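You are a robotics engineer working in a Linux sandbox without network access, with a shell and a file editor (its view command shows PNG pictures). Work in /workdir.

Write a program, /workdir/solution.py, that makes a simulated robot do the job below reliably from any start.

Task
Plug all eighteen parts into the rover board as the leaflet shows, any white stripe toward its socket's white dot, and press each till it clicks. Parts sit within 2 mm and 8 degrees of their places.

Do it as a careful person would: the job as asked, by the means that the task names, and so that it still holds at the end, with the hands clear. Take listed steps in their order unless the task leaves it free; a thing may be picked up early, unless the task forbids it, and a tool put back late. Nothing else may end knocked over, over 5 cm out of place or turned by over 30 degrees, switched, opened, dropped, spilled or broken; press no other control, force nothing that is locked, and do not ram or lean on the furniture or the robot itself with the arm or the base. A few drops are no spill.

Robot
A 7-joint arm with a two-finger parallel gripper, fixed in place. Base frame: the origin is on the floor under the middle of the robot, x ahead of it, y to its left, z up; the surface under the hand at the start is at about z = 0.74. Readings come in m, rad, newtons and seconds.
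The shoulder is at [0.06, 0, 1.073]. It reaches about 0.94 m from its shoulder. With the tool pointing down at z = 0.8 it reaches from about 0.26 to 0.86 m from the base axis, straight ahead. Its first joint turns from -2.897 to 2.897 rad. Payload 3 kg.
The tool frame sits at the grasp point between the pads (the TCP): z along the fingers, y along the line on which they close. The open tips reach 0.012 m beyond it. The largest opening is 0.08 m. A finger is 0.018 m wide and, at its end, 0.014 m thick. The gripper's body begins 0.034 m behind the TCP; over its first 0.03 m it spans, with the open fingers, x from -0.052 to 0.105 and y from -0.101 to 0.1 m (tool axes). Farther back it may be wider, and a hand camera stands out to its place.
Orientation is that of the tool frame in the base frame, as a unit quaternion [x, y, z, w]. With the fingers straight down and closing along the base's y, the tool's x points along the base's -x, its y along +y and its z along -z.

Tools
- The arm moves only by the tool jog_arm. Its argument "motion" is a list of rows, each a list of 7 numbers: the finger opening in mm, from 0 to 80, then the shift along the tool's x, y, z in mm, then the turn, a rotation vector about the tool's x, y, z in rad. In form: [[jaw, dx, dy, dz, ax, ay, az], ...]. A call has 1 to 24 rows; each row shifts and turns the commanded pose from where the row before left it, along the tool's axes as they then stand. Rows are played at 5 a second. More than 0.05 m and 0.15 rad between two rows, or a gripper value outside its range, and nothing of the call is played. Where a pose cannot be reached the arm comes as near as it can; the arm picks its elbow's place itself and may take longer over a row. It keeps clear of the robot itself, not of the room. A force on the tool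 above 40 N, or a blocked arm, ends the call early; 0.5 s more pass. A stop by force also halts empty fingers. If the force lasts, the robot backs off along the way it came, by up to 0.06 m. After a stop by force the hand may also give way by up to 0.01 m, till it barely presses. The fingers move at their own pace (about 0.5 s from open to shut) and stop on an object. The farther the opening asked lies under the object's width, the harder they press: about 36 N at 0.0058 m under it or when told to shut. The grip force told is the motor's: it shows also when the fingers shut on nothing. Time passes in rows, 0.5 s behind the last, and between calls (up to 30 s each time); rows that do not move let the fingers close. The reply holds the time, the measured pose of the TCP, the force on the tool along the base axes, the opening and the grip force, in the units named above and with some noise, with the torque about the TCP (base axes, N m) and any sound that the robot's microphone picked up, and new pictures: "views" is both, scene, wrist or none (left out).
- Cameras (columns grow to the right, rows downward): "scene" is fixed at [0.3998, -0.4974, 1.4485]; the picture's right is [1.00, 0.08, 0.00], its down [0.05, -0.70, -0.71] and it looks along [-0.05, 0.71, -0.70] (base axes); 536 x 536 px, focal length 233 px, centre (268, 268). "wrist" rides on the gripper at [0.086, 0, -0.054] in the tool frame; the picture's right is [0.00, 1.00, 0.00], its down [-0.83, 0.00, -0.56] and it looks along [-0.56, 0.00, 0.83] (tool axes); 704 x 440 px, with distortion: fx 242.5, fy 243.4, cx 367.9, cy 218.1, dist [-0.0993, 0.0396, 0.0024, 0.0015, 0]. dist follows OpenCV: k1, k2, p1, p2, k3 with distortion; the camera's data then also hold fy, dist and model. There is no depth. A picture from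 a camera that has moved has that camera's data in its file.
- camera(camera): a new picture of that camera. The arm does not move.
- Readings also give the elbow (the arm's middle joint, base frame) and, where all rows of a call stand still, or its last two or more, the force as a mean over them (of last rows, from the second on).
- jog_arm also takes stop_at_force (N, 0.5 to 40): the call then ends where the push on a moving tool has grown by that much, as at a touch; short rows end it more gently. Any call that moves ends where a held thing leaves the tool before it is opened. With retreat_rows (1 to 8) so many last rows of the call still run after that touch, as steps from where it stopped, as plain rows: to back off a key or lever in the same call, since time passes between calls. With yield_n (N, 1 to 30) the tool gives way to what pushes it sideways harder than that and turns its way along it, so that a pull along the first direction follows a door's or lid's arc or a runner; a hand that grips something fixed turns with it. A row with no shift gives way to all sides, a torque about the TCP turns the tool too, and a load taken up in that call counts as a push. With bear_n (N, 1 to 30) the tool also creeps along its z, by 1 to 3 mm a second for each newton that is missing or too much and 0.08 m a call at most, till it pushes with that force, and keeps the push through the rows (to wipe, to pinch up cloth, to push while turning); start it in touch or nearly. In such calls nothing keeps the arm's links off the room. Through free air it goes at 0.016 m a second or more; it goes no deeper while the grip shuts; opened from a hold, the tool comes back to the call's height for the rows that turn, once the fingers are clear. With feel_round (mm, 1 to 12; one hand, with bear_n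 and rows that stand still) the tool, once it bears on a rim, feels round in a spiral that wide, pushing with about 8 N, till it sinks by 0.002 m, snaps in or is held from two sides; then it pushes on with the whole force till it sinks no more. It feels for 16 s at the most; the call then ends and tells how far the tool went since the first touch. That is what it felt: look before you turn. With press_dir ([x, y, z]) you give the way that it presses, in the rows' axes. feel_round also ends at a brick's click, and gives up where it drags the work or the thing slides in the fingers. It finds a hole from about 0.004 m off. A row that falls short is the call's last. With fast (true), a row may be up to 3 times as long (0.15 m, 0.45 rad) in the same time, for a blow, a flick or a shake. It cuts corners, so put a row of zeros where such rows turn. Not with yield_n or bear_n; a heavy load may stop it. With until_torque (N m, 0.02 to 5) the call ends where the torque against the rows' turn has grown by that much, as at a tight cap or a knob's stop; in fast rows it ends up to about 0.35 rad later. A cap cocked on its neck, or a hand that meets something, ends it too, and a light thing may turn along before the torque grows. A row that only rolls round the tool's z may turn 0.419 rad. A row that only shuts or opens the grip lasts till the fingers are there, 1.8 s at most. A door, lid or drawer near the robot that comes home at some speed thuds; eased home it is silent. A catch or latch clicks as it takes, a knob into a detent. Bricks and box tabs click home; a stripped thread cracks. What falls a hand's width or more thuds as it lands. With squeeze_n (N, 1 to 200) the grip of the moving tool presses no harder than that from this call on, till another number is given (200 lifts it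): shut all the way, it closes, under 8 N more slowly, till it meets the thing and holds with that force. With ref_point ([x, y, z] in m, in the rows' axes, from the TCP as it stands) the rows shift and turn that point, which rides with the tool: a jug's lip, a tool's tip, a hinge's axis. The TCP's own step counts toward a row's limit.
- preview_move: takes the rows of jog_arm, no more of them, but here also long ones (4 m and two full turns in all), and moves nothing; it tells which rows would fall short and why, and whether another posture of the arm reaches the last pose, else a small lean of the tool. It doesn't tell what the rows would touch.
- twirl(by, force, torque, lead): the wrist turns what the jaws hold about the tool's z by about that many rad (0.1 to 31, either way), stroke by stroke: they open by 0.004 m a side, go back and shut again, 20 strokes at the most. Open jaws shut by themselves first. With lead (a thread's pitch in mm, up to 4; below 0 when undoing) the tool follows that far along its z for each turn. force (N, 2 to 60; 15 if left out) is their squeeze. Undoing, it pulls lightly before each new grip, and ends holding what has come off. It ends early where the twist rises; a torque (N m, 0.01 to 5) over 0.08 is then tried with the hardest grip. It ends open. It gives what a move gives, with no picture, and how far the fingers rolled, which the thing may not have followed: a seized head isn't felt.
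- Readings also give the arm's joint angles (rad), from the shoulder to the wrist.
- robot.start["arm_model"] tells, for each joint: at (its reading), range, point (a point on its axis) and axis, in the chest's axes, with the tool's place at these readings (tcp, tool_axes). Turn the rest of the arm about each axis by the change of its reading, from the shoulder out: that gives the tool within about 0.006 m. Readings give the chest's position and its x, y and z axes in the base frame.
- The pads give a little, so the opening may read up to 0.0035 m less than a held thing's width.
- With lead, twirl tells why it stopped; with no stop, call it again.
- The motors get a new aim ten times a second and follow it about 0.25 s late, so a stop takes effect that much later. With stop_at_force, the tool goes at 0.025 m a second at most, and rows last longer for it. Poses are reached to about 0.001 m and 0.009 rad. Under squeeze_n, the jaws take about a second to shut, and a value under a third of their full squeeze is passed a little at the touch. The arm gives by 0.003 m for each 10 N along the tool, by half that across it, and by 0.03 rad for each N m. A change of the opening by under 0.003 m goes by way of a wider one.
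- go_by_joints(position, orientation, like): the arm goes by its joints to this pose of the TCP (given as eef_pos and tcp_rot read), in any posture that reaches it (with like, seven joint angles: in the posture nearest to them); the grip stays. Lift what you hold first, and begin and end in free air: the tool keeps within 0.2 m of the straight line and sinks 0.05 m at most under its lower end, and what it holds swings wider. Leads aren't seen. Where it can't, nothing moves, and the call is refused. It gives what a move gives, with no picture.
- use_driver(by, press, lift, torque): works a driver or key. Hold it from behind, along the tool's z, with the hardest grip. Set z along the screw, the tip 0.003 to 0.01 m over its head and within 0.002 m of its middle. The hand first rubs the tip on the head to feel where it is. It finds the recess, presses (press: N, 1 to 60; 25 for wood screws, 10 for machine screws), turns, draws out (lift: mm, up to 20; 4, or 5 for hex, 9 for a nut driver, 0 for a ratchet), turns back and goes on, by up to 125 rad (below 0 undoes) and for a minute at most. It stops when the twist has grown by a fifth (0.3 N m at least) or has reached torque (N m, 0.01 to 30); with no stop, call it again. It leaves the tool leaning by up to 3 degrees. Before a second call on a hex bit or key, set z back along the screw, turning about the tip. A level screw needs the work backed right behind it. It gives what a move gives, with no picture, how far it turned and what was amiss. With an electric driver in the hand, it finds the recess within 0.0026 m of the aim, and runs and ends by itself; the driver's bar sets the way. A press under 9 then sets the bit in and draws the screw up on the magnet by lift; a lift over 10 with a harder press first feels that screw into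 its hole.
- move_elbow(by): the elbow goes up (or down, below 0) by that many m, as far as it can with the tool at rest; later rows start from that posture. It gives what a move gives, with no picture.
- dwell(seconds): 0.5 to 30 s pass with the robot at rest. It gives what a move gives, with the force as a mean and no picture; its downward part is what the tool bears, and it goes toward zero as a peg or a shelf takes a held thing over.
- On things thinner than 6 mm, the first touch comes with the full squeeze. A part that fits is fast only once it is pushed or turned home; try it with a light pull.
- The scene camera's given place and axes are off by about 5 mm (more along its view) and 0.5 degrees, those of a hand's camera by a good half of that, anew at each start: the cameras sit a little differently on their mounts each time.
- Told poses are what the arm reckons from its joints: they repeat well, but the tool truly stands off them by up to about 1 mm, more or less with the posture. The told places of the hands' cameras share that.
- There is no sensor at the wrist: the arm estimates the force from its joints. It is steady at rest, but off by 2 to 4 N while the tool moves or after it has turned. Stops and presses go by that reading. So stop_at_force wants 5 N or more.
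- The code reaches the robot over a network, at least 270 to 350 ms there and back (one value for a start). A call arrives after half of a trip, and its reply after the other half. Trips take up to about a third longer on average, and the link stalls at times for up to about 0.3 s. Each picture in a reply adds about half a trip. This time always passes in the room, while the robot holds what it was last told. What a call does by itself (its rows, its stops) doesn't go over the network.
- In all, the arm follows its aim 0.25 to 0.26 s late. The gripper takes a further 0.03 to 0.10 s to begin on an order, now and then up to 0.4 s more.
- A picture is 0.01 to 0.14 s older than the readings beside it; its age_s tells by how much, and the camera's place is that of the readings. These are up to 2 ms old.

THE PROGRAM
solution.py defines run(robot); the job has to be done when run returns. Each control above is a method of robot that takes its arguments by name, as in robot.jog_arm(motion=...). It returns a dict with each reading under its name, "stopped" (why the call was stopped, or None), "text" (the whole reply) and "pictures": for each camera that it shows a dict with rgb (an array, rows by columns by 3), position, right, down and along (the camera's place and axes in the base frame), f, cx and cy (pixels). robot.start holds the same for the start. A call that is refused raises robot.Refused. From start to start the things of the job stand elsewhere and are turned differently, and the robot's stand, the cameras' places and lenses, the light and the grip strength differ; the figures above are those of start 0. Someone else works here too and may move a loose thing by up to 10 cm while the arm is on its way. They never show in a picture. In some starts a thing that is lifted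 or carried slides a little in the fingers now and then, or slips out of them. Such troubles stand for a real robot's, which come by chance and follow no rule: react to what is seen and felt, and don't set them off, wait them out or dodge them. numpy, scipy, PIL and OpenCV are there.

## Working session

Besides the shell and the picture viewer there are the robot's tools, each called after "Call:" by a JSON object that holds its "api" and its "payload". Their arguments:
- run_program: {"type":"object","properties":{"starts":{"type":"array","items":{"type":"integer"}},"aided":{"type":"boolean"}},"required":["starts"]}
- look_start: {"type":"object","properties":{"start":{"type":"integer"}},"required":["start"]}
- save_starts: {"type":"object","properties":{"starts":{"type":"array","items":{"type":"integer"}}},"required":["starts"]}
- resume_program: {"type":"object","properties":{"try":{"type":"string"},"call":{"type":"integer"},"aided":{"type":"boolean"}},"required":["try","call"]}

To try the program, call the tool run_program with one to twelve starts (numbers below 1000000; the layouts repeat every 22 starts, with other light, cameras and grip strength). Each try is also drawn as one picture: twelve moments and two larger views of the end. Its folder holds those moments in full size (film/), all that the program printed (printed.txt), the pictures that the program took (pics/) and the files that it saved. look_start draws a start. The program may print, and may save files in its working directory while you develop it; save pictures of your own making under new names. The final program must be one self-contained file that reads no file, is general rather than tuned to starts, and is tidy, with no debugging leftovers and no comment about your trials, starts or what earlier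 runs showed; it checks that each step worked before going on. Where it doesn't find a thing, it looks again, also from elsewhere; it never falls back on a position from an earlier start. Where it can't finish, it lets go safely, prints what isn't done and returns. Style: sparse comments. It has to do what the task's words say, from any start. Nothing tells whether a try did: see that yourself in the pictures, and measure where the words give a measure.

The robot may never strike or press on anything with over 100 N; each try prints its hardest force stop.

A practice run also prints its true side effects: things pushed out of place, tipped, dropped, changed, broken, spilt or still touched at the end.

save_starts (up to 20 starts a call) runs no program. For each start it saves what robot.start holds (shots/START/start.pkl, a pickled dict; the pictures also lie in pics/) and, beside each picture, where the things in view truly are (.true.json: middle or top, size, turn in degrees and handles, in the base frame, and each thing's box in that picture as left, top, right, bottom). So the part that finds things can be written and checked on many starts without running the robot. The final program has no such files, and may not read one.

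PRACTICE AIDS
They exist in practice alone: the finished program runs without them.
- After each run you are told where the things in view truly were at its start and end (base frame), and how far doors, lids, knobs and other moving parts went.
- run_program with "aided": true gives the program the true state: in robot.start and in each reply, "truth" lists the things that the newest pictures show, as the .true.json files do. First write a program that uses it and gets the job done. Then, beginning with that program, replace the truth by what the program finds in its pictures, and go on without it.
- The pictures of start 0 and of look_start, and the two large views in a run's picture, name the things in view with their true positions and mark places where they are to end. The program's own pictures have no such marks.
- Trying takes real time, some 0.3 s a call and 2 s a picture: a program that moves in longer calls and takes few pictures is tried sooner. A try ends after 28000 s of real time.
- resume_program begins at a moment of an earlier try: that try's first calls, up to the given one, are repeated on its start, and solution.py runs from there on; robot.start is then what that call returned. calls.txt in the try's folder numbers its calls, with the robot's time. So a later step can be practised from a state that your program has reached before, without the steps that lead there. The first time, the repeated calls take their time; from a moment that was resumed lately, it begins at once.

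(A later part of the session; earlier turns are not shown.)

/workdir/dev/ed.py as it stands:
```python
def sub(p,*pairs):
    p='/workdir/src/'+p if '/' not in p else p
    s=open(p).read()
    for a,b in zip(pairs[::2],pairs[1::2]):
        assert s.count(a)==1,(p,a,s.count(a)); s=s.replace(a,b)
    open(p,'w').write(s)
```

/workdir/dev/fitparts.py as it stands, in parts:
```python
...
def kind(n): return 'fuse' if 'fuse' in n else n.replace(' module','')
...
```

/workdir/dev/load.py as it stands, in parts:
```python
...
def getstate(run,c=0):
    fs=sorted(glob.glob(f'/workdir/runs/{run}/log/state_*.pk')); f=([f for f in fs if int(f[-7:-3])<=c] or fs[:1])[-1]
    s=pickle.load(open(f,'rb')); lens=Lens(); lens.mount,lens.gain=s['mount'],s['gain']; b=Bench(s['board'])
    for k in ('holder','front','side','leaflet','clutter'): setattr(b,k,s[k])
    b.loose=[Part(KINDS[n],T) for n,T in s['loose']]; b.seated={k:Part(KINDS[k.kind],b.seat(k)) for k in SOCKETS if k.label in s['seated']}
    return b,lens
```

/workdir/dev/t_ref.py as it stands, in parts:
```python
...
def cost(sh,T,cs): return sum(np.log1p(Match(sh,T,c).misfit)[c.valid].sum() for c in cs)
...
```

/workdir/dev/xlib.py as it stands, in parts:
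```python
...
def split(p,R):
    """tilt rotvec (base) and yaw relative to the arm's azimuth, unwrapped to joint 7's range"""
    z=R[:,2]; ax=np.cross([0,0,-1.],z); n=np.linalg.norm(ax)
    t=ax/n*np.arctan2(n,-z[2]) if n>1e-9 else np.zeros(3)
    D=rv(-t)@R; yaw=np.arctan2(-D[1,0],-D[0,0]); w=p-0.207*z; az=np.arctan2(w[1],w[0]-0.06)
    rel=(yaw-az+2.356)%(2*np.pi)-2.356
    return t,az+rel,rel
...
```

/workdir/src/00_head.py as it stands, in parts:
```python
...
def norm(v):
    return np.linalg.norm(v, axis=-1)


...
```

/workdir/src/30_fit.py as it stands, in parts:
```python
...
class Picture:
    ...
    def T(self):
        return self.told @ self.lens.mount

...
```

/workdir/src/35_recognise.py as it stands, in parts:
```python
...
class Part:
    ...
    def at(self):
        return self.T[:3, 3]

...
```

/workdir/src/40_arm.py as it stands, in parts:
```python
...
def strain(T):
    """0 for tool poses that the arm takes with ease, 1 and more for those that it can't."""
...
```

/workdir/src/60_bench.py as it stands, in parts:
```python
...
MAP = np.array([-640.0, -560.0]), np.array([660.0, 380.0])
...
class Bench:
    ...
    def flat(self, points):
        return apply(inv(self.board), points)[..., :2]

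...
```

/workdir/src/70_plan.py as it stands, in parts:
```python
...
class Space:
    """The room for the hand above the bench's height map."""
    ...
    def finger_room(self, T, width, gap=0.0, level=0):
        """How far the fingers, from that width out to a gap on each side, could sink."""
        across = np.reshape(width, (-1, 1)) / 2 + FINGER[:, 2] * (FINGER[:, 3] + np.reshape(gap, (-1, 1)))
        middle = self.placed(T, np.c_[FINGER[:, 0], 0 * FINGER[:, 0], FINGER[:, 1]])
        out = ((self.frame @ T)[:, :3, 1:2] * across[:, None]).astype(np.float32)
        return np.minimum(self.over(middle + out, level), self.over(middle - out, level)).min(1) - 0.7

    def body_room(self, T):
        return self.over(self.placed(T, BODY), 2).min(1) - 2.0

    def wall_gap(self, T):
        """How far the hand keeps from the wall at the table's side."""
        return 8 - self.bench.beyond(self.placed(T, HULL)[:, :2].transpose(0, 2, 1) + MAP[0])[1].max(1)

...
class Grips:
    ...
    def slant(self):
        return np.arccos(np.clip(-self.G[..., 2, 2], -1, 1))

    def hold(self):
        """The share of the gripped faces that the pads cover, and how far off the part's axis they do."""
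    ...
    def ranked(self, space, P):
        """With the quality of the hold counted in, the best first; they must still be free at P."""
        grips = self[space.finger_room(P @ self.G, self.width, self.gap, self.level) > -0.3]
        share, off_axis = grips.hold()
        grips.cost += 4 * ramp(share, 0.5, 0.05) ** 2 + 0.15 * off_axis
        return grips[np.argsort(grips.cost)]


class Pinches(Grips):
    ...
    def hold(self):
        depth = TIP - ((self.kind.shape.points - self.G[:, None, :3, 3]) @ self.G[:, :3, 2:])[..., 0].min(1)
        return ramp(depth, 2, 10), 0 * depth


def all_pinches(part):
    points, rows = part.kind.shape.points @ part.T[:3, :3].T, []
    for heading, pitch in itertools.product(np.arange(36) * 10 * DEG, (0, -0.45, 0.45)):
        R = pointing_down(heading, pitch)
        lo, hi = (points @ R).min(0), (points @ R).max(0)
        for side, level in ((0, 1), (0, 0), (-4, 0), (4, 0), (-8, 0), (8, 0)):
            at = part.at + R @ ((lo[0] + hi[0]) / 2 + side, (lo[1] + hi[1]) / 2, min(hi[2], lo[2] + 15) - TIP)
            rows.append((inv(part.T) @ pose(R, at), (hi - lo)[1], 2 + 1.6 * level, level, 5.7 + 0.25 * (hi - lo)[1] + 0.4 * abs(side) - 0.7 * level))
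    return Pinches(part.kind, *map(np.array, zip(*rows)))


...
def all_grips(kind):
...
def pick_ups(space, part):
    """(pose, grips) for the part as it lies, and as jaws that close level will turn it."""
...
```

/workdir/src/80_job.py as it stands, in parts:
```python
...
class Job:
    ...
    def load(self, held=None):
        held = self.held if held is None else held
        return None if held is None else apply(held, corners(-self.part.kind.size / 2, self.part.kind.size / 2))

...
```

```bash
cd /workdir; cat src/80_job.py | tail -n +291; cat dev/t_plan2.py dev/load.py
```

```text
        self.held = inv(arm.T) @ min(fits, key=lambda f: f[0] / f[2])[1]

    def let_go(self):
        """Open the fingers round the part and back off; it counts as loose."""
        arm, part = self.arm, self.part
        if self.held is not None:
            part.T = arm.T @ self.held
        self.part = self.held = None
        arm.wait(2, jaw=max(arm.opening, 0.7 * part.kind.size[1]) + 5.4)
        self.rise(norm(self.hover(part, arm.T)[:3, 3] - arm.T[:3, 3]) + 6, look=True)
        self.bench.loose.append(part)

    def set_down(self, goal, measure=True):
        arm, points = self.arm, self.part.kind.shape.points
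        ground = apply(goal, points)[:, 2].min()
        self.travel(shifted(goal @ inv(self.held), 24 * EZ), look=True)
        planned = goal @ inv(self.held)
        if measure:
            self.measure_hold(0.95)
        T = goal @ inv(self.held)
        if Space(self.bench).body_room(T[None])[0] < -1 or not measure:
            T = planned
        T = shifted(T, (ground - apply(T @ self.held, points)[:, 2].min()) * EZ)
        self.lower(shifted(T, 4.5 * EZ), EZ, ())
        arm.creep(shifted(T, 4.5 * EZ), 3, stop_at_force=13)
        free = arm.force[2]
        for height in (2.5, 1.2, 0.3, -0.5, -1.2, -2.0, -3.0):
            if not arm.creep(shifted(T, height * EZ), 3, stop_at_force=13) or arm.force[2] - free > 3.5 or arm.T[2, 3] - T[2, 3] > height + 1.6:
                break
        self.part.failed_grips = []
        self.let_go()

    def press(self, goal):
        """Push the part home in small steps, giving way sideways. True if it clicked at the right depth."""
        arm, clicked, lowest = self.arm, False, -2.2
        for height in (10, 8.5, 7.3):
            if not arm.creep(shifted(goal, height * EZ), 3) or arm.force[2] > 15:
                return False
        free, force = arm.force, np.zeros(3)
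        for _ in range(30):
            sideways = (0.3 * (goal[:3, 3] - arm.T[:3, 3]) + 0.1 * force) * (1, 1, 0)
            arm.play([shifted(arm.aim, sideways - (0.6 if clicked else 1.4 if force[2] < 7 else 0.8) * EZ)] * 3)
            self.check_hold()
            force, before, height = arm.force - free, height, arm.T[2, 3] - goal[2, 3]
            if not clicked and ("snap" in arm.reading["text"] or "click" in arm.reading["text"]):
                # the click comes a little short of home
                clicked, lowest = True, (before + height) / 2 - 1.1
            if force[2] > (13 if clicked else 21 if 1 < height < 4.7 else 16) or height < lowest:
                break
        for _ in range(6):
            force = arm.force - free
            if force[2] > 2.5:
                arm.play([shifted(arm.aim, force * (0.2, 0.2, 0.28))] * 3)
        return clicked and height < 3.5

    def plug(self, socket, seat):
        arm, bench, kind = self.arm, self.bench, self.part.kind
        for attempt, offset in enumerate(((0, 0), (2, 0), (-2, 0), (0, 2), (0, -2), (4, 0), (-4, 0))):
            if kind is KINDS["buzzer"] and attempt in (1, 2) and self.turn_buzzer(seat):
                offset = (0, 0)
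            picture = self.travel(shifted(seat @ inv(self.held), 18 * EZ), look=True)
            self.measure_hold(0.98 if attempt else 0.9)
            for part in [Part(kind, arm.T @ self.held), *bench.seated.values(), *bench.loose]:
                if norm(part.at - seat[:3, 3]) < 150:
                    picture.hide(part.T, corners(-part.kind.size / 2 - 1, part.kind.size / 2 + 1))
            board, _ = locate_board(picture, bench.board, (0.6, 0.6, 0.3, 0.002, 0.002, 0.003), farthest=150)
            goal = seat @ inv(self.held)
            across = unit(goal[:3, 1] * (1, 1, 0))
            shift = (apply(board, socket.at) - apply(bench.board, socket.at)) * (1, 1, 0) + offset[0] * np.cross(across, -EZ) + offset[1] * across
            goal = shifted(goal, shift)
            space = Space(bench)
            if min(space.body_room(goal[None])[0], space.finger_room(goal[None], self.width)[0]) < -2.5:
                raise Trouble("it sits badly in the fingers")
            arm.move(shifted(goal, 12 * EZ), step=5)
            if self.press(goal):
                return self.let_go()
            self.rise(12 + goal[2, 3] - arm.T[2, 3])
        raise Trouble("it does not go in")

    def turn_buzzer(self, seat):
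        """Take the buzzer's pins to run the other way, if the hand can turn to suit."""
        for turn in (QUARTER_TURN, inv(QUARTER_TURN)):
            goal = seat @ inv(self.held @ turn)
            space = Space(self.bench)
            if (angle(goal[:3, 2], -EZ) < 20 * DEG and strain(goal) < 0.9
                    and min(space.body_room(goal[None])[0], space.finger_room(goal[None], self.width, 2.6)[0]) > -1):
                self.held = self.held @ turn
                return True
        return False

    def is_seated(self, socket, pictures):
        kind, seat = KINDS[socket.kind], self.bench.seat(socket)
        T = polish(kind, pictures, seat, (0.5, 0.38), (0.5, 0.5, 0.7, 0.04, 0.04, 0.04))
        views = [Evidence(q, seat[:3, 3]) for q in pictures]
        fit, reversed_fit = (Part(kind, T @ turn, views).fit for turn in (np.eye(4), HALF_TURN))
        error = untwist(inv(seat) @ T)
        return fit > SURE - 0.1 and (fit > reversed_fit or not kind.striped) and norm(error[:3]) < 2.4 and norm(error[3:]) < 8 * DEG

    # ------------------------------------------------------------ after trouble

    def get_clear(self):
        """Up into free air, and into an easy posture if the arm is at the end of a joint."""
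        arm, bench = self.arm, self.bench
        self.rise(max(TABLE + 70 - arm.T[2, 3], 8))
        if arm.is_twisted or not arm.can_follow([at_height(arm.aim, TABLE + 110), at_height(upright(arm.aim), TABLE + 110)]):
            spot = bench.spot(np.clip(bench.flat(arm.T[:3, 3]), (-180, -200), (250, -90)), TABLE + 170)
            arm.move(at_height(arm.aim, TABLE + 130), pose(arm.aim[:3, :3], spot))
            arm.go_by_joints(pose(pointing_down(attitude(arm.T)[1] + 0.5 * (0.8 - wrist_turn(arm.T)[1])), spot))

    def put_away(self):
        """Set the held part down on a free place: squarely if the hand can, else as it hangs."""
        arm, space, part = self.arm, Space(self.bench), Part(self.part.kind, self.arm.T @ self.held)
        places = [T for _, T in sorted(itertools.islice(resting_places(space, part, self.rng), 600), key=lambda place: place[0])]
        hanging, points = (upright(arm.T) @ self.held)[:3, :3], part.kind.shape.points
        places += [shifted(pose(hanging, T[:3, 3]), ((points @ T[2, :3]).min() - (points @ hanging[2]).min() + 1) * EZ) for T in places]
        for T in places:
            tool = (T @ inv(self.held))[None]
            if (min(space.body_room(tool)[0], space.finger_room(tool, self.width, 2.6)[0]) > -1 and tool[0, 2, 2] < -0.7
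                    and strain(tool[0]) < 0.5 and self.rng.random() < 0.5):
                return self.set_down(T, False)
        raise Trouble("there is no place to put it")

    def recover(self):
        arm, bench = self.arm, self.bench
        for _ in range(4):
            with contextlib.suppress(Trouble, arm.robot.Refused):
                arm.aim = arm.T
                arm.wait()
                if self.held is not None and arm.opening < self.width - 2.5:
                    T = arm.T @ self.held
                    self.part.T, self.held = at_height(T, (BOARD_TOP if bench.is_on_board(T[:3, 3]) else TABLE) + 10), None
                if self.part and self.held is None:
                    self.let_go()
                self.get_clear()
                if self.part:
                    self.put_away()
                return
        raise RuntimeError("the arm can't get free")

    # ------------------------------------------------------------ the whole

    def in_the_way(self, part, socket):
        """Another loose part that has to go first: one by the socket, or one that hems the part in."""
        bench, others = self.bench, [p for p in self.bench.loose if p is not part and len(p.failed_grips) < 3]
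        blocking = [p for p in others if bench.is_on_board(p.at) and norm(p.at - bench.seat(socket)[:3, 3]) < 50]
        blocking += [p for p in others if len(part.failed_grips) > 1 and norm(p.at - part.at) < 45]
        seen = self.inspect(blocking[0].at) if blocking else None
        if seen:
            seen.failed_grips = blocking[0].failed_grips
        return seen

    def fill(self, socket):
        bench, kind, doubted = self.bench, KINDS[socket.kind], None
        for _ in range(14):
            try:
                part = self.seek(kind)
                if part is None:
                    return
                other = self.in_the_way(part, socket)
                part = other or part
                if part not in bench.loose:
                    continue
                move = self.choose(part, next(s for s in [socket] + SOCKETS if KINDS[s.kind] is part.kind), other is not None)
                if not self.pick(part, move, doubted is None or norm(doubted - part.at) > 2):
                    doubted = part.at
                elif not move.final:
                    self.set_down(move.goal, type(move.grip) is Grips)
                else:
                    self.plug(socket, move.goal)
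                    if self.is_seated(socket, [self.arm.picture]) or self.is_seated(socket, self.views(part.at, 3)):
                        bench.loose.remove(part)
                        bench.seated[socket] = Part(kind, bench.seat(socket))
                        return
                    raise Trouble("it is not seated")
            except (Trouble, self.arm.robot.Refused) as trouble:
                print(f"{socket.label}: {trouble}")
                self.recover()

    def check_board(self):
        """Look over the board; what isn't seated after all counts as loose again."""
        bench = self.bench
        pictures = [q for x in (-85, 0, 85) for q in self.views(apply(bench.board, (x, 0, 12)), 2, ((130, 60, 0), (150, 100, 0)))]
        for socket, part in list(bench.seated.items()):
            seen = nearest(pictures, part.at, 3)
            if not (seen and self.is_seated(socket, seen) or self.is_seated(socket, self.views(part.at, 3))):
                print(f"{socket.label}: not seated after all")
                bench.loose.append(bench.seated.pop(socket))

    def work(self):
        self.survey(self.calibrate())
        for _ in range(3):
            for socket in sorted(SOCKETS, key=lambda s: (s.step, KINDS[s.kind].striped)):
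                if socket not in self.bench.seated:
                    self.fill(socket)
            try:
                self.check_board()
            except Trouble:
                self.recover()
            if len(self.bench.seated) == len(SOCKETS):
                break
        board = self.bench.board
        self.travel(looking_at(board[:3, 3], np.arctan2(board[1, 1], board[0, 1]), 190, 110), 80, True)

    def withdraw(self):
        """Leave what is still held on whatever is under it, and take the hand away."""
        arm = self.arm
        arm.aim = arm.T
        if self.part:
            arm.play(between(arm.aim, at_height(arm.aim, TABLE + TIP), 4), stop_at_force=10)
            self.let_go()
        arm.move(at_height(arm.aim, max(arm.T[2, 3], TABLE + 170)), jaw=80)


def run(robot):
    job = Job(robot)
    try:
        job.work()
    except Exception as error:
        print("stopped:", error)
    job.withdraw()
    missing = [s.label for s in SOCKETS if not job.bench or s not in job.bench.seated]
    print("not done: " + ", ".join(missing) if missing else "all eighteen parts are plugged in")
from load import *
def desc(b,m,P):
    Tp,Tg=m.start@m.grip.G,m.goal@m.grip.G; d=np.degrees
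    return '%s c%.1f ax%s sl%.0f pick %.0f goal %.0f hold %.2f -> %s z%.0f t%.0f'%('PLUG' if m.final else 'move' if type(m.grip) is Grips else 'pinch',m.cost,'xy'[int(abs(m.grip.G[1,1])>.5)],d(m.grip.slant),d(angle(Tp[:3,2],-EZ)),d(angle(Tg[:3,2],-EZ)),type(m.grip)(m.grip.kind,m.grip.G[None],0,0,0,0).hold()[0][0],b.flat(m.goal[:3,3]).round(),m.goal[2,3]-740,d(angle(m.goal[:3,2],EZ)))
def work(run):
    b,_=getstate(run); rng=np.random.default_rng(0); job=Job.__new__(Job); job.bench=b; out=[]
    home=looking_at(b.board[:3,3],np.arctan2(b.board[1,1],b.board[0,1]),190,110)
    for s in sorted(SOCKETS,key=lambda s:(s.step,KINDS[s.kind].striped)):
        ps=[p for p in b.loose if p.kind is KINDS[s.kind]]
        if not ps: continue
        p=min(ps,key=lambda p:p.tilt); txt=f'{run[4:]} {s.label} {b.flat(p.at).round()} t{np.degrees(p.tilt):.0f}: '; n=0; k=0; p.T=settled(p.T); P0=p.at
        for n in range(5):
            t=time.time(); p.failed_grips=[]; job.rng=rng; job.arm=type('A',(),dict(aim=home,can_follow=lambda s,x:True))()
            try: m=job.choose(p,s,False)
            except Trouble: m=None
            k=max(k,len(p.failed_grips))
            if m is None: txt+=' NOPLAN'; n=9; break
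            txt+=('\n      ' if n else '')+desc(b,m,p.T)+' #%d %.0fs'%(k,time.time()-t); p.T=m.goal
            if p.kind.size[1]<10 and abs(p.tilt-138*DEG)<.02: R=rot(unit(np.cross(EZ,p.T[:3,2]))*-48*DEG)@p.T[:3,:3]; p.T=pose(R,p.at+((p.kind.shape.points@p.T[2,:3]).min()-(p.kind.shape.points@R[2]).min())*EZ)
            if m.final: break
        if n>2 or k or b.flat(P0)[0]<-270 or n and 'A' in s.label[-1]: print(txt,flush=True)
        b.loose.remove(p); p.T=b.seat(s); b.seated[s]=p
if __name__=='__main__':
    import multiprocessing as mp
    mp.Pool(2).map(work,sys.argv[1:],1)
import os
os.environ['OPENBLAS_NUM_THREADS']='1'
import glob,pickle,time,sys
for _f in sorted(glob.glob('/workdir/src/*.py')): exec(compile(open(_f).read(),_f,'exec'))
np.set_printoptions(precision=2,suppress=True,linewidth=200)
_IO=np.linalg.inv(OPPONENT)
def show(im,k=3,g=0.7,s=110):
    rgb=np.clip(im@_IO.T*s/255,0,1)**g*255
    return cv2.resize(rgb.astype(np.uint8)[...,::-1],None,fx=k,fy=k,interpolation=cv2.INTER_CUBIC)
def overlay(m,k=3):
    im=show(m.crop.image,k); f=m.shape.shade[m.shape.render(m.T,m.crop.focal*k,m.crop.size*k)]
    e=np.zeros(f.shape,bool); e[1:]|=f[1:]!=f[:-1]; e[:,1:]|=f[:,1:]!=f[:,:-1]
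    im[e]=(im[e]*0.45+np.array([0,255,255])*0.55).astype(np.uint8); return im
def grid(ims,cols):
    ims=list(ims); h=max(i.shape[0] for i in ims); w=max(i.shape[1] for i in ims)
    ims=[cv2.copyMakeBorder(i,0,h-i.shape[0],0,w-i.shape[1],0) for i in ims]
    while len(ims)%cols: ims.append(ims[0]*0)
    return np.vstack([np.hstack(ims[i:i+cols]) for i in range(0,len(ims),cols)])
def readlog(run): return [o for o in pickle.load(open(f'/workdir/runs/{run}/log.pkl','rb')) if 'wrist' in o['pictures']]
def calls(run): return sorted(int(f[-8:-4]) for f in glob.glob(f'/workdir/runs/{run}/log/[0-9]*.pkl'))
def reading(run,c):
    o=pickle.load(open(f'/workdir/runs/{run}/log/{c:04d}.pkl','rb')); o['pictures']['wrist']['rgb']=cv2.imdecode(o['pictures']['wrist']['rgb'],1); return o
def getstate(run,c=0):
    fs=sorted(glob.glob(f'/workdir/runs/{run}/log/state_*.pk')); f=([f for f in fs if int(f[-7:-3])<=c] or fs[:1])[-1]
    s=pickle.load(open(f,'rb')); lens=Lens(); lens.mount,lens.gain=s['mount'],s['gain']; b=Bench(s['board'])
    for k in ('holder','front','side','leaflet','clutter'): setattr(b,k,s[k])
    b.loose=[Part(KINDS[n],T) for n,T in s['loose']]; b.seated={k:Part(KINDS[k.kind],b.seat(k)) for k in SOCKETS if k.label in s['seated']}
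    return b,lens
```

```bash
cd /workdir/dev; cat > t_far.py <<'E'
from load import *
b,_=getstate('026_start18')
p=[p for p in b.loose if b.flat(p.at)[0]<-300]
for q in b.loose: print(q.kind.name if hasattr(q.kind,'name') else q.kind, b.flat(q.at).round(), np.degrees(q.tilt).round(), q.at.round())
p=p[0]; print(p.T, p.kind.size, b.board, b.front,b.side)
sp=Space(b,p)
g=all_grips(p.kind); T=p.T@g.G
ok=(T[:,2,2]<-0.27)&(abs(T[:,2,1])<0.6)
s=strain(T); 
for i in np.argsort(np.where(ok,s,9))[:40:3]: print('strain %.2f slant %.0f z'%(s[i],np.degrees(g.slant[i])),T[i,:3,2],'x',T[i,:3,0],'gap %.0f body %.1f'%(sp.wall_gap(T[i][None])[0],sp.body_room(T[i][None])[0]))
for st,gr in pick_ups(sp,p): print(type(gr).__name__,len(gr.G),gr.cost.min())
E
python3 t_far.py; grep -n "K2\|relay" /workdir/runs/026_start18/printed.txt | cut -c1-200 | head -20
```

```text
<load.Kind object at 0x7f3a448528d0> [-323.   -6.] 4.0 [361. 832. 750.]
<load.Kind object at 0x7f3a448528d0> [-111. -266.] 2.0 [253. 514. 751.]
<load.Kind object at 0x7f3a44845e10> [-320. -168.] 1.0 [225. 743. 751.]
<load.Kind object at 0x7f3a43d8e120> [ 122. -283.] 176.0 [363. 308. 750.]
<load.Kind object at 0x7f3a44845e10> [189.  11.] 2.0 [647. 406. 751.]
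<load.Kind object at 0x7f3a44833750> [ 216. -165.] 11.0 [512. 290. 757.]
<load.Kind object at 0x7f3a44845e10> [  55. -268.] 1.0 [339. 372. 751.]
<load.Kind object at 0x7f3a447de510> [-216.   45.] 1.0 [461. 768. 751.]
<load.Kind object at 0x7f3a43d81480> [-199. -189.] 3.0 [271. 629. 756.]
<load.Kind object at 0x7f3a447de510> [  20. -103.] 91.0 [460. 489. 747.]
<load.Kind object at 0x7f3a44845f20> [-174.  -75.] 1.0 [382. 669. 749.]
<load.Kind object at 0x7f3a447de510> [-327. -217.] 1.0 [180. 722. 751.]
<load.Kind object at 0x7f3a448339d0> [ 195. -243.] 2.0 [436. 267. 759.]
<load.Kind object at 0x7f3a4485f050> [ 324. -272.] 177.0 [479. 142. 756.]
<load.Kind object at 0x7f3a44845e10> [ -36. -260.] 3.0 [298. 453. 751.]
<load.Kind object at 0x7f3a4485fe50> [ 235. -194.] 179.0 [498. 259. 763.]
<load.Kind object at 0x7f3a447de510> [240.  18.] 1.0 [679. 367. 751.]
<load.Kind object at 0x7f3a43d81350> [307. -71.] 1.0 [641. 263. 750.]
[[ -0.95   0.31  -0.01 360.78]
 [ -0.31  -0.95  -0.07 831.5 ]
 [ -0.03  -0.06   1.   750.06]
 [  0.     0.     0.     1.  ]] [19.4 15.5 22.1] [[  0.53   0.85   0.   537.41]
 [ -0.85   0.53   0.   560.86]
 [  0.     0.     1.   761.5 ]
 [  0.     0.     0.     1.  ]] (array([   5., -294.]), array([ 0., -1.])) (array([-384., -120.]), array([-1.,  0.]))
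strain 1.12 slant 60 z [-0.27  0.85 -0.44] x [ 0.16 -0.41 -0.9 ] gap 79 body -57.4
strain 1.12 slant 65 z [-0.28  0.89 -0.36] x [ 0.14 -0.34 -0.93] gap 78 body -58.5
strain 1.12 slant 60 z [-0.27  0.85 -0.44] x [ 0.16 -0.41 -0.9 ] gap 75 body -49.3
strain 1.12 slant 55 z [-0.25  0.81 -0.52] x [ 0.18 -0.49 -0.85] gap 74 body -47.4
strain 1.14 slant 55 z [-0.25  0.81 -0.52] x [ 0.18 -0.49 -0.85] gap 72 body -43.5
strain 1.14 slant 65 z [-0.28  0.89 -0.36] x [ 0.14 -0.34 -0.93] gap 81 body -66.8
strain 1.16 slant 55 z [-0.25  0.81 -0.52] x [ 0.18 -0.49 -0.85] gap 69 body -39.7
strain 1.16 slant 50 z [-0.24  0.77 -0.59] x [ 0.21 -0.56 -0.8 ] gap 69 body -37.4
strain 1.20 slant 50 z [-0.24  0.77 -0.59] x [ 0.21 -0.56 -0.8 ] gap 66 body -33.7
strain 1.21 slant 70 z [-0.29  0.91 -0.28] x [ 0.11 -0.26 -0.96] gap 83 body -75.7
strain 1.24 slant 45 z [-0.22  0.72 -0.66] x [ 0.23 -0.62 -0.75] gap 64 body -27.8
strain 1.29 slant 45 z [-0.22  0.72 -0.66] x [ 0.23 -0.62 -0.75] gap 61 body -24.4
strain 1.37 slant 40 z [-0.2   0.66 -0.72] x [ 0.24 -0.68 -0.69] gap 59 body -18.0
strain 1.43 slant 40 z [-0.2   0.66 -0.72] x [ 0.24 -0.68 -0.69] gap 56 body -14.9
112:[583 1379s r1545]  inspect [-111. -266.   11.] relay [-111. -266.   11.] tilt 2 fit 1.08 truth d[ 0.1  0.9 -0. ] tilt 0 7
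118:[612 1433s r1578] ==== K2
119:[615 1442s r1587]  inspect [-323.   -6.   10.] relay [-322.   -7.   10.] tilt 3 fit 0.99 truth d[0.5 0.5 0.6] tilt 0 6
120:K2: no way to grip it
121:[621 1456s r1598]  inspect [-322.   -7.   10.] relay [-322.   -8.   11.] tilt 4 fit 0.98 truth d[ 0.   0.9 -0.1] tilt 0 6
122:K2: no way to grip it
123:[627 1470s r1609]  inspect [-322.   -8.   11.] relay [-322.   -7.   10.] tilt 4 fit 1.00 truth d[0.5 0.6 0.6] tilt 0 6
124:K2: no way to grip it
127:[635 1489s r1622]  inspect [-322.   -7.   10.] relay [-322.   -7.   11.] tilt 4 fit 0.99 truth d[0.4 0.5 0.5] tilt 0 6
128:K2: no way to grip it
129:[641 1503s r1633]  inspect [-322.   -7.   11.] relay [-322.   -7.   10.] tilt 4 fit 1.00 truth d[0.5 0.5 0.5] tilt 0 6
130:K2: no way to grip it
131:[647 1516s r1642]  inspect [-322.   -7.   10.] relay [-322.   -7.   10.] tilt 4 fit 1.02 truth d[0.6 0.5 0.7] tilt 0 6
132:K2: no way to grip it
135:[655 1535s r1653]  inspect [-322.   -7.   10.] relay [-322.   -7.   11.] tilt 4 fit 0.98 truth d[0.2 0.6 0.3] tilt 0 6
136:K2: no way to grip it
137:[661 1549s r1663]  inspect [-322.   -7.   11.] relay [-322.   -7.   11.] tilt 4 fit 0.99 truth d[0.2 0.6 0.4] tilt 0 6
138:K2: no way to grip it
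139:[667 1563s r1672]  inspect [-322.   -7.   11.] relay [-322.   -7.   11.] tilt 4 fit 1.00 truth d[0.4 0.6 0.4] tilt 0 6
140:K2: no way to grip it
```

```bash
cd /workdir; ls runs/026_start18 | head; ls shots | head -30; python3 - <<'E'
import json,glob,pickle,numpy as np
for s in sorted(glob.glob('shots/*'),key=lambda x:int(x.split('/')[-1])):
    fs=glob.glob(s+'/pics/*scene*.true.json')
    if not fs: continue
    t=json.load(open(fs[0]))
    if s.endswith('/0'): print(str(t)[:600])
    th=t if isinstance(t,list) else t.get('things',t)
    rows=[]
    for o in th:
        p=o.get('middle') or o.get('top')
        if p is None: continue
        rows.append((round(float(np.hypot(p[0]-0.06,p[1]))*1000),o.get('name')))
    rows.sort(reverse=True)
    print(s,rows[:5])
E
```

```text
calls.txt
film
film.png
log
ov
pics
printed.txt
solution.py
0
1
10
11
12
13
14
15
16
17
18
19
2
3
4
5
6
7
8
9
{'time_s': 0.0, 'things': [{'name': 'controller module', 'centre': [0.492, 0.401, 0.754], 'size': [0.046, 0.019, 0.018], 'yaw': 1.0, 'tilt': 15, 'foot_top_z': [0.739, 0.769], 'box': [299, 239, 309, 244]}, {'name': 'gyro module', 'centre': [0.253, 0.823, 0.748], 'size': [0.021, 0.017, 0.017], 'yaw': 128.0, 'tilt': 0, 'foot_top_z': [0.74, 0.757]}, {'name': 'radio module', 'centre': [0.643, 0.351, 0.752], 'size': [0.03, 0.017, 0.025], 'yaw': 15.0, 'tilt': 0, 'foot_top_z': [0.74, 0.765]}, {'name': 'regulator module', 'centre': [0.495, 0.221, 0.751], 'size': [0.023, 0.018, 0.022], 'yaw': -6.0, 'til
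shots/0 []
shots/1 []
shots/2 []
shots/3 []
shots/4 []
shots/5 []
shots/6 []
shots/7 []
shots/8 []
shots/9 []
shots/10 []
shots/11 []
shots/12 []
shots/13 []
shots/14 []
shots/15 []
shots/16 []
shots/17 []
shots/18 []
shots/19 []
```

```bash
cd /workdir; python3 - <<'E'
import json,glob,pickle,numpy as np
for s in sorted(glob.glob('shots/*'),key=lambda x:int(x.split('/')[-1])):
    rows={}
    for f in glob.glob(s+'/pics/*.true.json'):
      for o in json.load(open(f))['things']:
        p=o.get('centre')
        if p is None or o['size'][0]>0.06: continue
        rows[tuple(p)]=(round(float(np.hypot(p[0]-0.06,p[1]))*1000),o.get('name')[:6],p[:2])
    print(s,sorted(rows.values(),reverse=True)[:3])
r=pickle.load(open('shots/18/start.pkl','rb')); print(r['arm_model'])
E
```

```text
shots/0 [(845, 'gyro m', [0.253, 0.823]), (845, 'brown ', [0.416, 0.766]), (794, 'motor ', [0.29, 0.76])]
shots/1 [(694, 'buzzer', [0.368, 0.622]), (652, 'thumb ', [0.712, -0.011]), (635, 'motor ', [0.34, 0.57])]
shots/2 [(807, 'motor ', [0.195, 0.796]), (795, 'termin', [0.271, 0.766]), (782, 'relay', [0.348, 0.727])]
shots/3 [(623, 'termin', [0.581, 0.342]), (621, 'termin', [0.628, 0.252]), (616, 'thumb ', [0.676, 0.024])]
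shots/4 [(719, 'round ', [0.778, -0.046]), (701, 'blue g', [0.761, -0.018]), (683, 'stripp', [0.743, 0.01])]
shots/5 [(808, 'termin', [0.282, 0.777]), (744, 'termin', [0.386, 0.669]), (731, 'motor ', [0.19, 0.719])]
shots/6 [(856, 'termin', [0.315, 0.817]), (805, 'relay', [0.184, 0.795]), (785, 'buzzer', [0.257, 0.76])]
shots/7 [(782, 'termin', [0.359, 0.723]), (748, 'gyro m', [0.238, 0.726]), (714, 'relay', [0.357, 0.649])]
shots/8 [(844, 'termin', [0.158, 0.838]), (789, 'motor ', [0.294, 0.753]), (756, 'motor ', [0.078, 0.756])]
shots/9 [(732, 'termin', [0.775, 0.159]), (694, 'relay', [0.698, 0.274]), (672, 'termin', [0.707, 0.181])]
shots/10 [(858, 'termin', [0.283, 0.828]), (806, 'motor ', [0.227, 0.788]), (797, 'gyro m', [0.192, 0.786])]
shots/11 [(732, 'radio ', [0.736, 0.281]), (722, 'termin', [0.472, 0.593]), (674, 'motor ', [0.339, 0.613])]
shots/12 [(767, 'motor ', [0.44, 0.666]), (753, 'termin', [0.386, 0.679]), (710, 'termin', [0.705, 0.297])]
shots/13 [(705, 'termin', [0.705, 0.284]), (672, 'relay', [0.692, 0.227]), (641, 'termin', [0.608, -0.333])]
shots/14 [(836, 'buzzer', [0.449, 0.74]), (792, 'relay', [0.376, 0.726]), (790, 'termin', [0.462, 0.68])]
shots/15 [(788, 'gyro m', [0.273, 0.759]), (738, 'brown ', [0.331, 0.686]), (684, 'termin', [0.196, 0.67])]
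shots/16 [(668, 'relay', [0.613, 0.375]), (655, 'thumb ', [0.712, 0.059]), (604, 'motor ', [0.411, 0.491])]
shots/17 [(843, 'motor ', [0.27, 0.816]), (773, 'relay', [0.267, 0.745]), (723, 'gyro m', [0.149, 0.717])]
shots/18 [(883, 'relay', [0.361, 0.83]), (866, 'motor ', [0.462, 0.767]), (761, 'termin', [0.226, 0.743])]
shots/19 [(845, 'termin', [0.289, 0.813]), (763, 'contro', [0.257, 0.737]), (759, 'brown ', [0.182, 0.749])]
{'at': [0.79116, -0.29548, 0.00209, 2.44817, 0.00209, 0.99135, 0.79325], 'range': [[-2.86234, 2.86234], [-1.72788, 1.72788], [-2.86234, 2.86234], [0.10472, 3.03687], [-2.86234, 2.86234], [-0.57596, 3.12414], [-3.64774, 2.07694]], 'point': [[0.06, 0.0, 0.0], [0.06, 0.0, 0.0], [-0.0047, -0.0654, 0.3023], [0.0507, -0.0092, 0.3263], [0.3076, 0.2517, 0.1842], [0.3076, 0.2517, 0.1842], [0.3692, 0.3142, 0.077]], 'axis': [[0.0, 0.0, 1.0], [-0.7112, 0.703, 0.0], [-0.2047, -0.207, 0.9567], [-0.7126, 0.7016, -0.0006], [0.5864, 0.5951, -0.5496], [-0.7117, 0.7024, 0.0012], [-0.0026, -0.0009, -1.0]], 'slides': [False, False, False, False, False, False, False], 'tcp': [0.3689, 0.3141, -0.023], 'tool_axes': [[-1.0, 0.0012, 0.0026], [0.0012, 1.0, -0.0009], [-0.0026, -0.0009, -1.0]]}
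```

```bash
cd /workdir; cat dev/fk.py; head -30 runs/026_start18/printed.txt | cut -c1-900 | head -5
```

```text
from load import *
am=pickle.load(open('/workdir/shots/0/start.pkl','rb'))['arm_model']
def fk(q):
    M=np.eye(4); out=[]
    for j in range(7):
        p=np.array(am['point'][j])*1000; out.append(apply(M,p)+(0,0,1073))
        M=M@pose(p=p)@pose(rot(unit(np.array(am['axis'][j]))*(q[j]-am['at'][j])))@pose(p=-p)
    return out
def tool(r): return pose(Rotation.from_quat(r['tcp_rot']).as_matrix(),np.array(r['eef_pos'])*1000)
[15 46s r105] calibrated 8 [537.4 560.9 761.5] [ 3.7  4.  -4.5  0.1  0.1  0.1]
[30 90s r754] survey 18 holder [  -2. -185.    7.] [   5. -294.] [-384. -120.] [ 47.5 107.3] buzzer [ 122. -283.   10.] tilt 176 fit 0.76; gyro [ 216. -165.   17.] tilt 11 fit 0.75; motor driver [  20. -103.    7.] tilt 91 fit 0.50; motor driver [-327. -217.   11.] tilt 1 fit 0.42; red fuse [ 324. -272.   16.] tilt 177 fit 0.73; blue fuse [ 235. -194.   23.] tilt 179 fit 0.73 MISSING Counter()
[30 90s r754] ==== 7.5 A
[33 132s r780]  inspect [-174.  -75.    9.] brown fuse [-174.  -75.    9.] tilt 1 fit 0.94 truth d[1.6 0.8 0.7] tilt 0 18
[34 132s r782]  plan PLUG c0.0 axx slant 5 pick 4 goal 5 lv1 hold 0.76 -> [65. 61. 33.] tilt 0 
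```

```bash
cd /workdir/dev; python3 - <<'E'
from ed import sub
sub('70_plan.py',"(0, -0.45, 0.45)):","(0, -0.45, 0.45, -0.75)):")
E
cat >> t_far.py <<'E'
g=pick_ups(sp,p)[-1][1]; g=g.ranked(sp,p.T); T=p.T@g.G
for i in range(min(12,len(T))): print('cost %.1f strain %.2f w %.1f hold %.2f z'%(g.cost[i],strain(T[i]),g.width[i],g.hold()[0][i]),T[i,:3,2],'y',T[i,:3,1],T[i,:3,3]-p.at)
E
python3 t_far.py | tail -13; time python3 t_plan2.py 026_start18
```

```text
strain 1.12 slant 55 z [-0.25  0.81 -0.52] x [ 0.18 -0.49 -0.85] gap 74 body -47.4
strain 1.14 slant 55 z [-0.25  0.81 -0.52] x [ 0.18 -0.49 -0.85] gap 72 body -43.5
strain 1.14 slant 65 z [-0.28  0.89 -0.36] x [ 0.14 -0.34 -0.93] gap 81 body -66.8
strain 1.16 slant 55 z [-0.25  0.81 -0.52] x [ 0.18 -0.49 -0.85] gap 69 body -39.7
strain 1.16 slant 50 z [-0.24  0.77 -0.59] x [ 0.21 -0.56 -0.8 ] gap 69 body -37.4
strain 1.20 slant 50 z [-0.24  0.77 -0.59] x [ 0.21 -0.56 -0.8 ] gap 66 body -33.7
strain 1.21 slant 70 z [-0.29  0.91 -0.28] x [ 0.11 -0.26 -0.96] gap 83 body -75.7
strain 1.24 slant 45 z [-0.22  0.72 -0.66] x [ 0.23 -0.62 -0.75] gap 64 body -27.8
strain 1.29 slant 45 z [-0.22  0.72 -0.66] x [ 0.23 -0.62 -0.75] gap 61 body -24.4
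strain 1.37 slant 40 z [-0.2   0.66 -0.72] x [ 0.24 -0.68 -0.69] gap 59 body -18.0
strain 1.43 slant 40 z [-0.2   0.66 -0.72] x [ 0.24 -0.68 -0.69] gap 56 body -14.9
Pinches 1 17.959337646255232
cost 18.0 strain 0.55 w 25.1 hold 1.00 z [ 0.23  0.64 -0.73] y [ 0.94 -0.34 -0.  ] [ -4.67 -13.01   5.71]
start18 10 A [ 324. -272.] t177: move c7.3 axx sl160 pick 17 goal 22 hold 0.67 -> [-202. -236.] z16 t138 #0 8s
      PLUG c3.8 axx sl30 pick 60 goal 30 hold 0.34 -> [105.  61.] z33 t0 #0 0s
start18 15 A [ 235. -194.] t179: move c7.5 axx sl125 pick 54 goal 13 hold 0.34 -> [ 230. -140.] z16 t138 #0 8s
      PLUG c4.2 axx sl35 pick 55 goal 35 hold 0.26 -> [85. 34.] z33 t0 #0 0s
start18 MOTOR 1 [-320. -168.] t1: move c2.5 axx sl15 pick 15 goal 15 hold 0.75 -> [-121. -185.] z17 t0 #0 1s
      PLUG c0.7 axx sl15 pick 15 goal 15 hold 0.80 -> [-105.   51.] z34 t0 #0 0s
start18 DRIVE 3 [-327. -217.] t1: PLUG c0.8 axx sl15 pick 15 goal 15 hold 0.61 -> [-21.   0.] z35 t0 #0 0s
start18 K2 [-323.   -6.] t4: pinch c19.7 axy sl43 pick 43 goal 43 hold 1.00 -> [ -85. -182.] z18 t0 #0 6s
      PLUG c0.0 axy sl0 pick 0 goal 0 hold 0.79 -> [105.   0.] z35 t0 #0 0s
real	0m42.029s
user	0m41.848s
sys	0m0.154s
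```

```bash
cd /workdir/dev; cat > t_far.py <<'E'
from load import *
b,_=getstate('026_start18',int(sys.argv[1]))
p=[p for p in b.loose if b.flat(p.at)[0]<-300 and b.flat(p.at)[1]>-50][0]
sp=Space(b,p)
g=all_pinches(p); T=p.T@g.G; s=strain(T)
fr=sp.finger_room(T,g.width,g.gap,g.level); br=sp.body_room(T)
for i in np.where(s<1)[0][::2]: print('strain %.2f w %.1f lv %d finger %.1f body %.1f'%(s[i],g.width[i],g.level[i],fr[i],br[i]),T[i,:3,2],T[i,:3,3]-p.at)
print([ (b.flat(q.at).round()) for q in b.loose if norm(q.at-p.at)<150])
top=sp.top; c=(b.flat(p.at)-MAP[0]).astype(int)
im=np.clip((top-738)*6,0,255).astype(np.uint8); im=cv2.cvtColor(im,cv2.COLOR_GRAY2BGR); cv2.circle(im,tuple(map(int,c)),10,(0,0,255)); cv2.imwrite('/tmp/v.png',im[::-1])
E
python3 t_far.py 615
```

```text
strain 1.00 w 22.3 lv 0 finger -0.4 body -873.5 [ 0.52  0.44 -0.73] [-10.24  -8.79   5.32]
strain 0.88 w 24.0 lv 0 finger 5.3 body -866.8 [ 0.44  0.52 -0.73] [-4.98 -6.13 11.03]
strain 0.96 w 24.0 lv 0 finger 8.0 body -864.1 [ 0.44  0.52 -0.73] [-3.1  -3.89 13.75]
strain 0.76 w 24.9 lv 1 finger 5.3 body -865.8 [ 0.34  0.59 -0.73] [-3.92 -6.98 11.05]
strain 0.67 w 24.9 lv 0 finger 2.6 body -868.5 [ 0.34  0.59 -0.73] [-5.39 -9.52  8.32]
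strain 0.59 w 24.9 lv 0 finger -0.1 body -871.2 [ 0.34  0.59 -0.73] [ -6.85 -12.05   5.6 ]
strain 0.73 w 25.1 lv 1 finger 5.1 body -846.5 [ 0.23  0.64 -0.73] [-2.67 -7.51 10.84]
strain 0.65 w 25.1 lv 0 finger 2.4 body -849.2 [ 0.23  0.64 -0.73] [ -3.67 -10.26   8.12]
strain 0.56 w 25.1 lv 0 finger -0.3 body 7.7 [ 0.23  0.64 -0.73] [ -4.67 -13.01   5.39]
[array([-323.,   -6.])]
```

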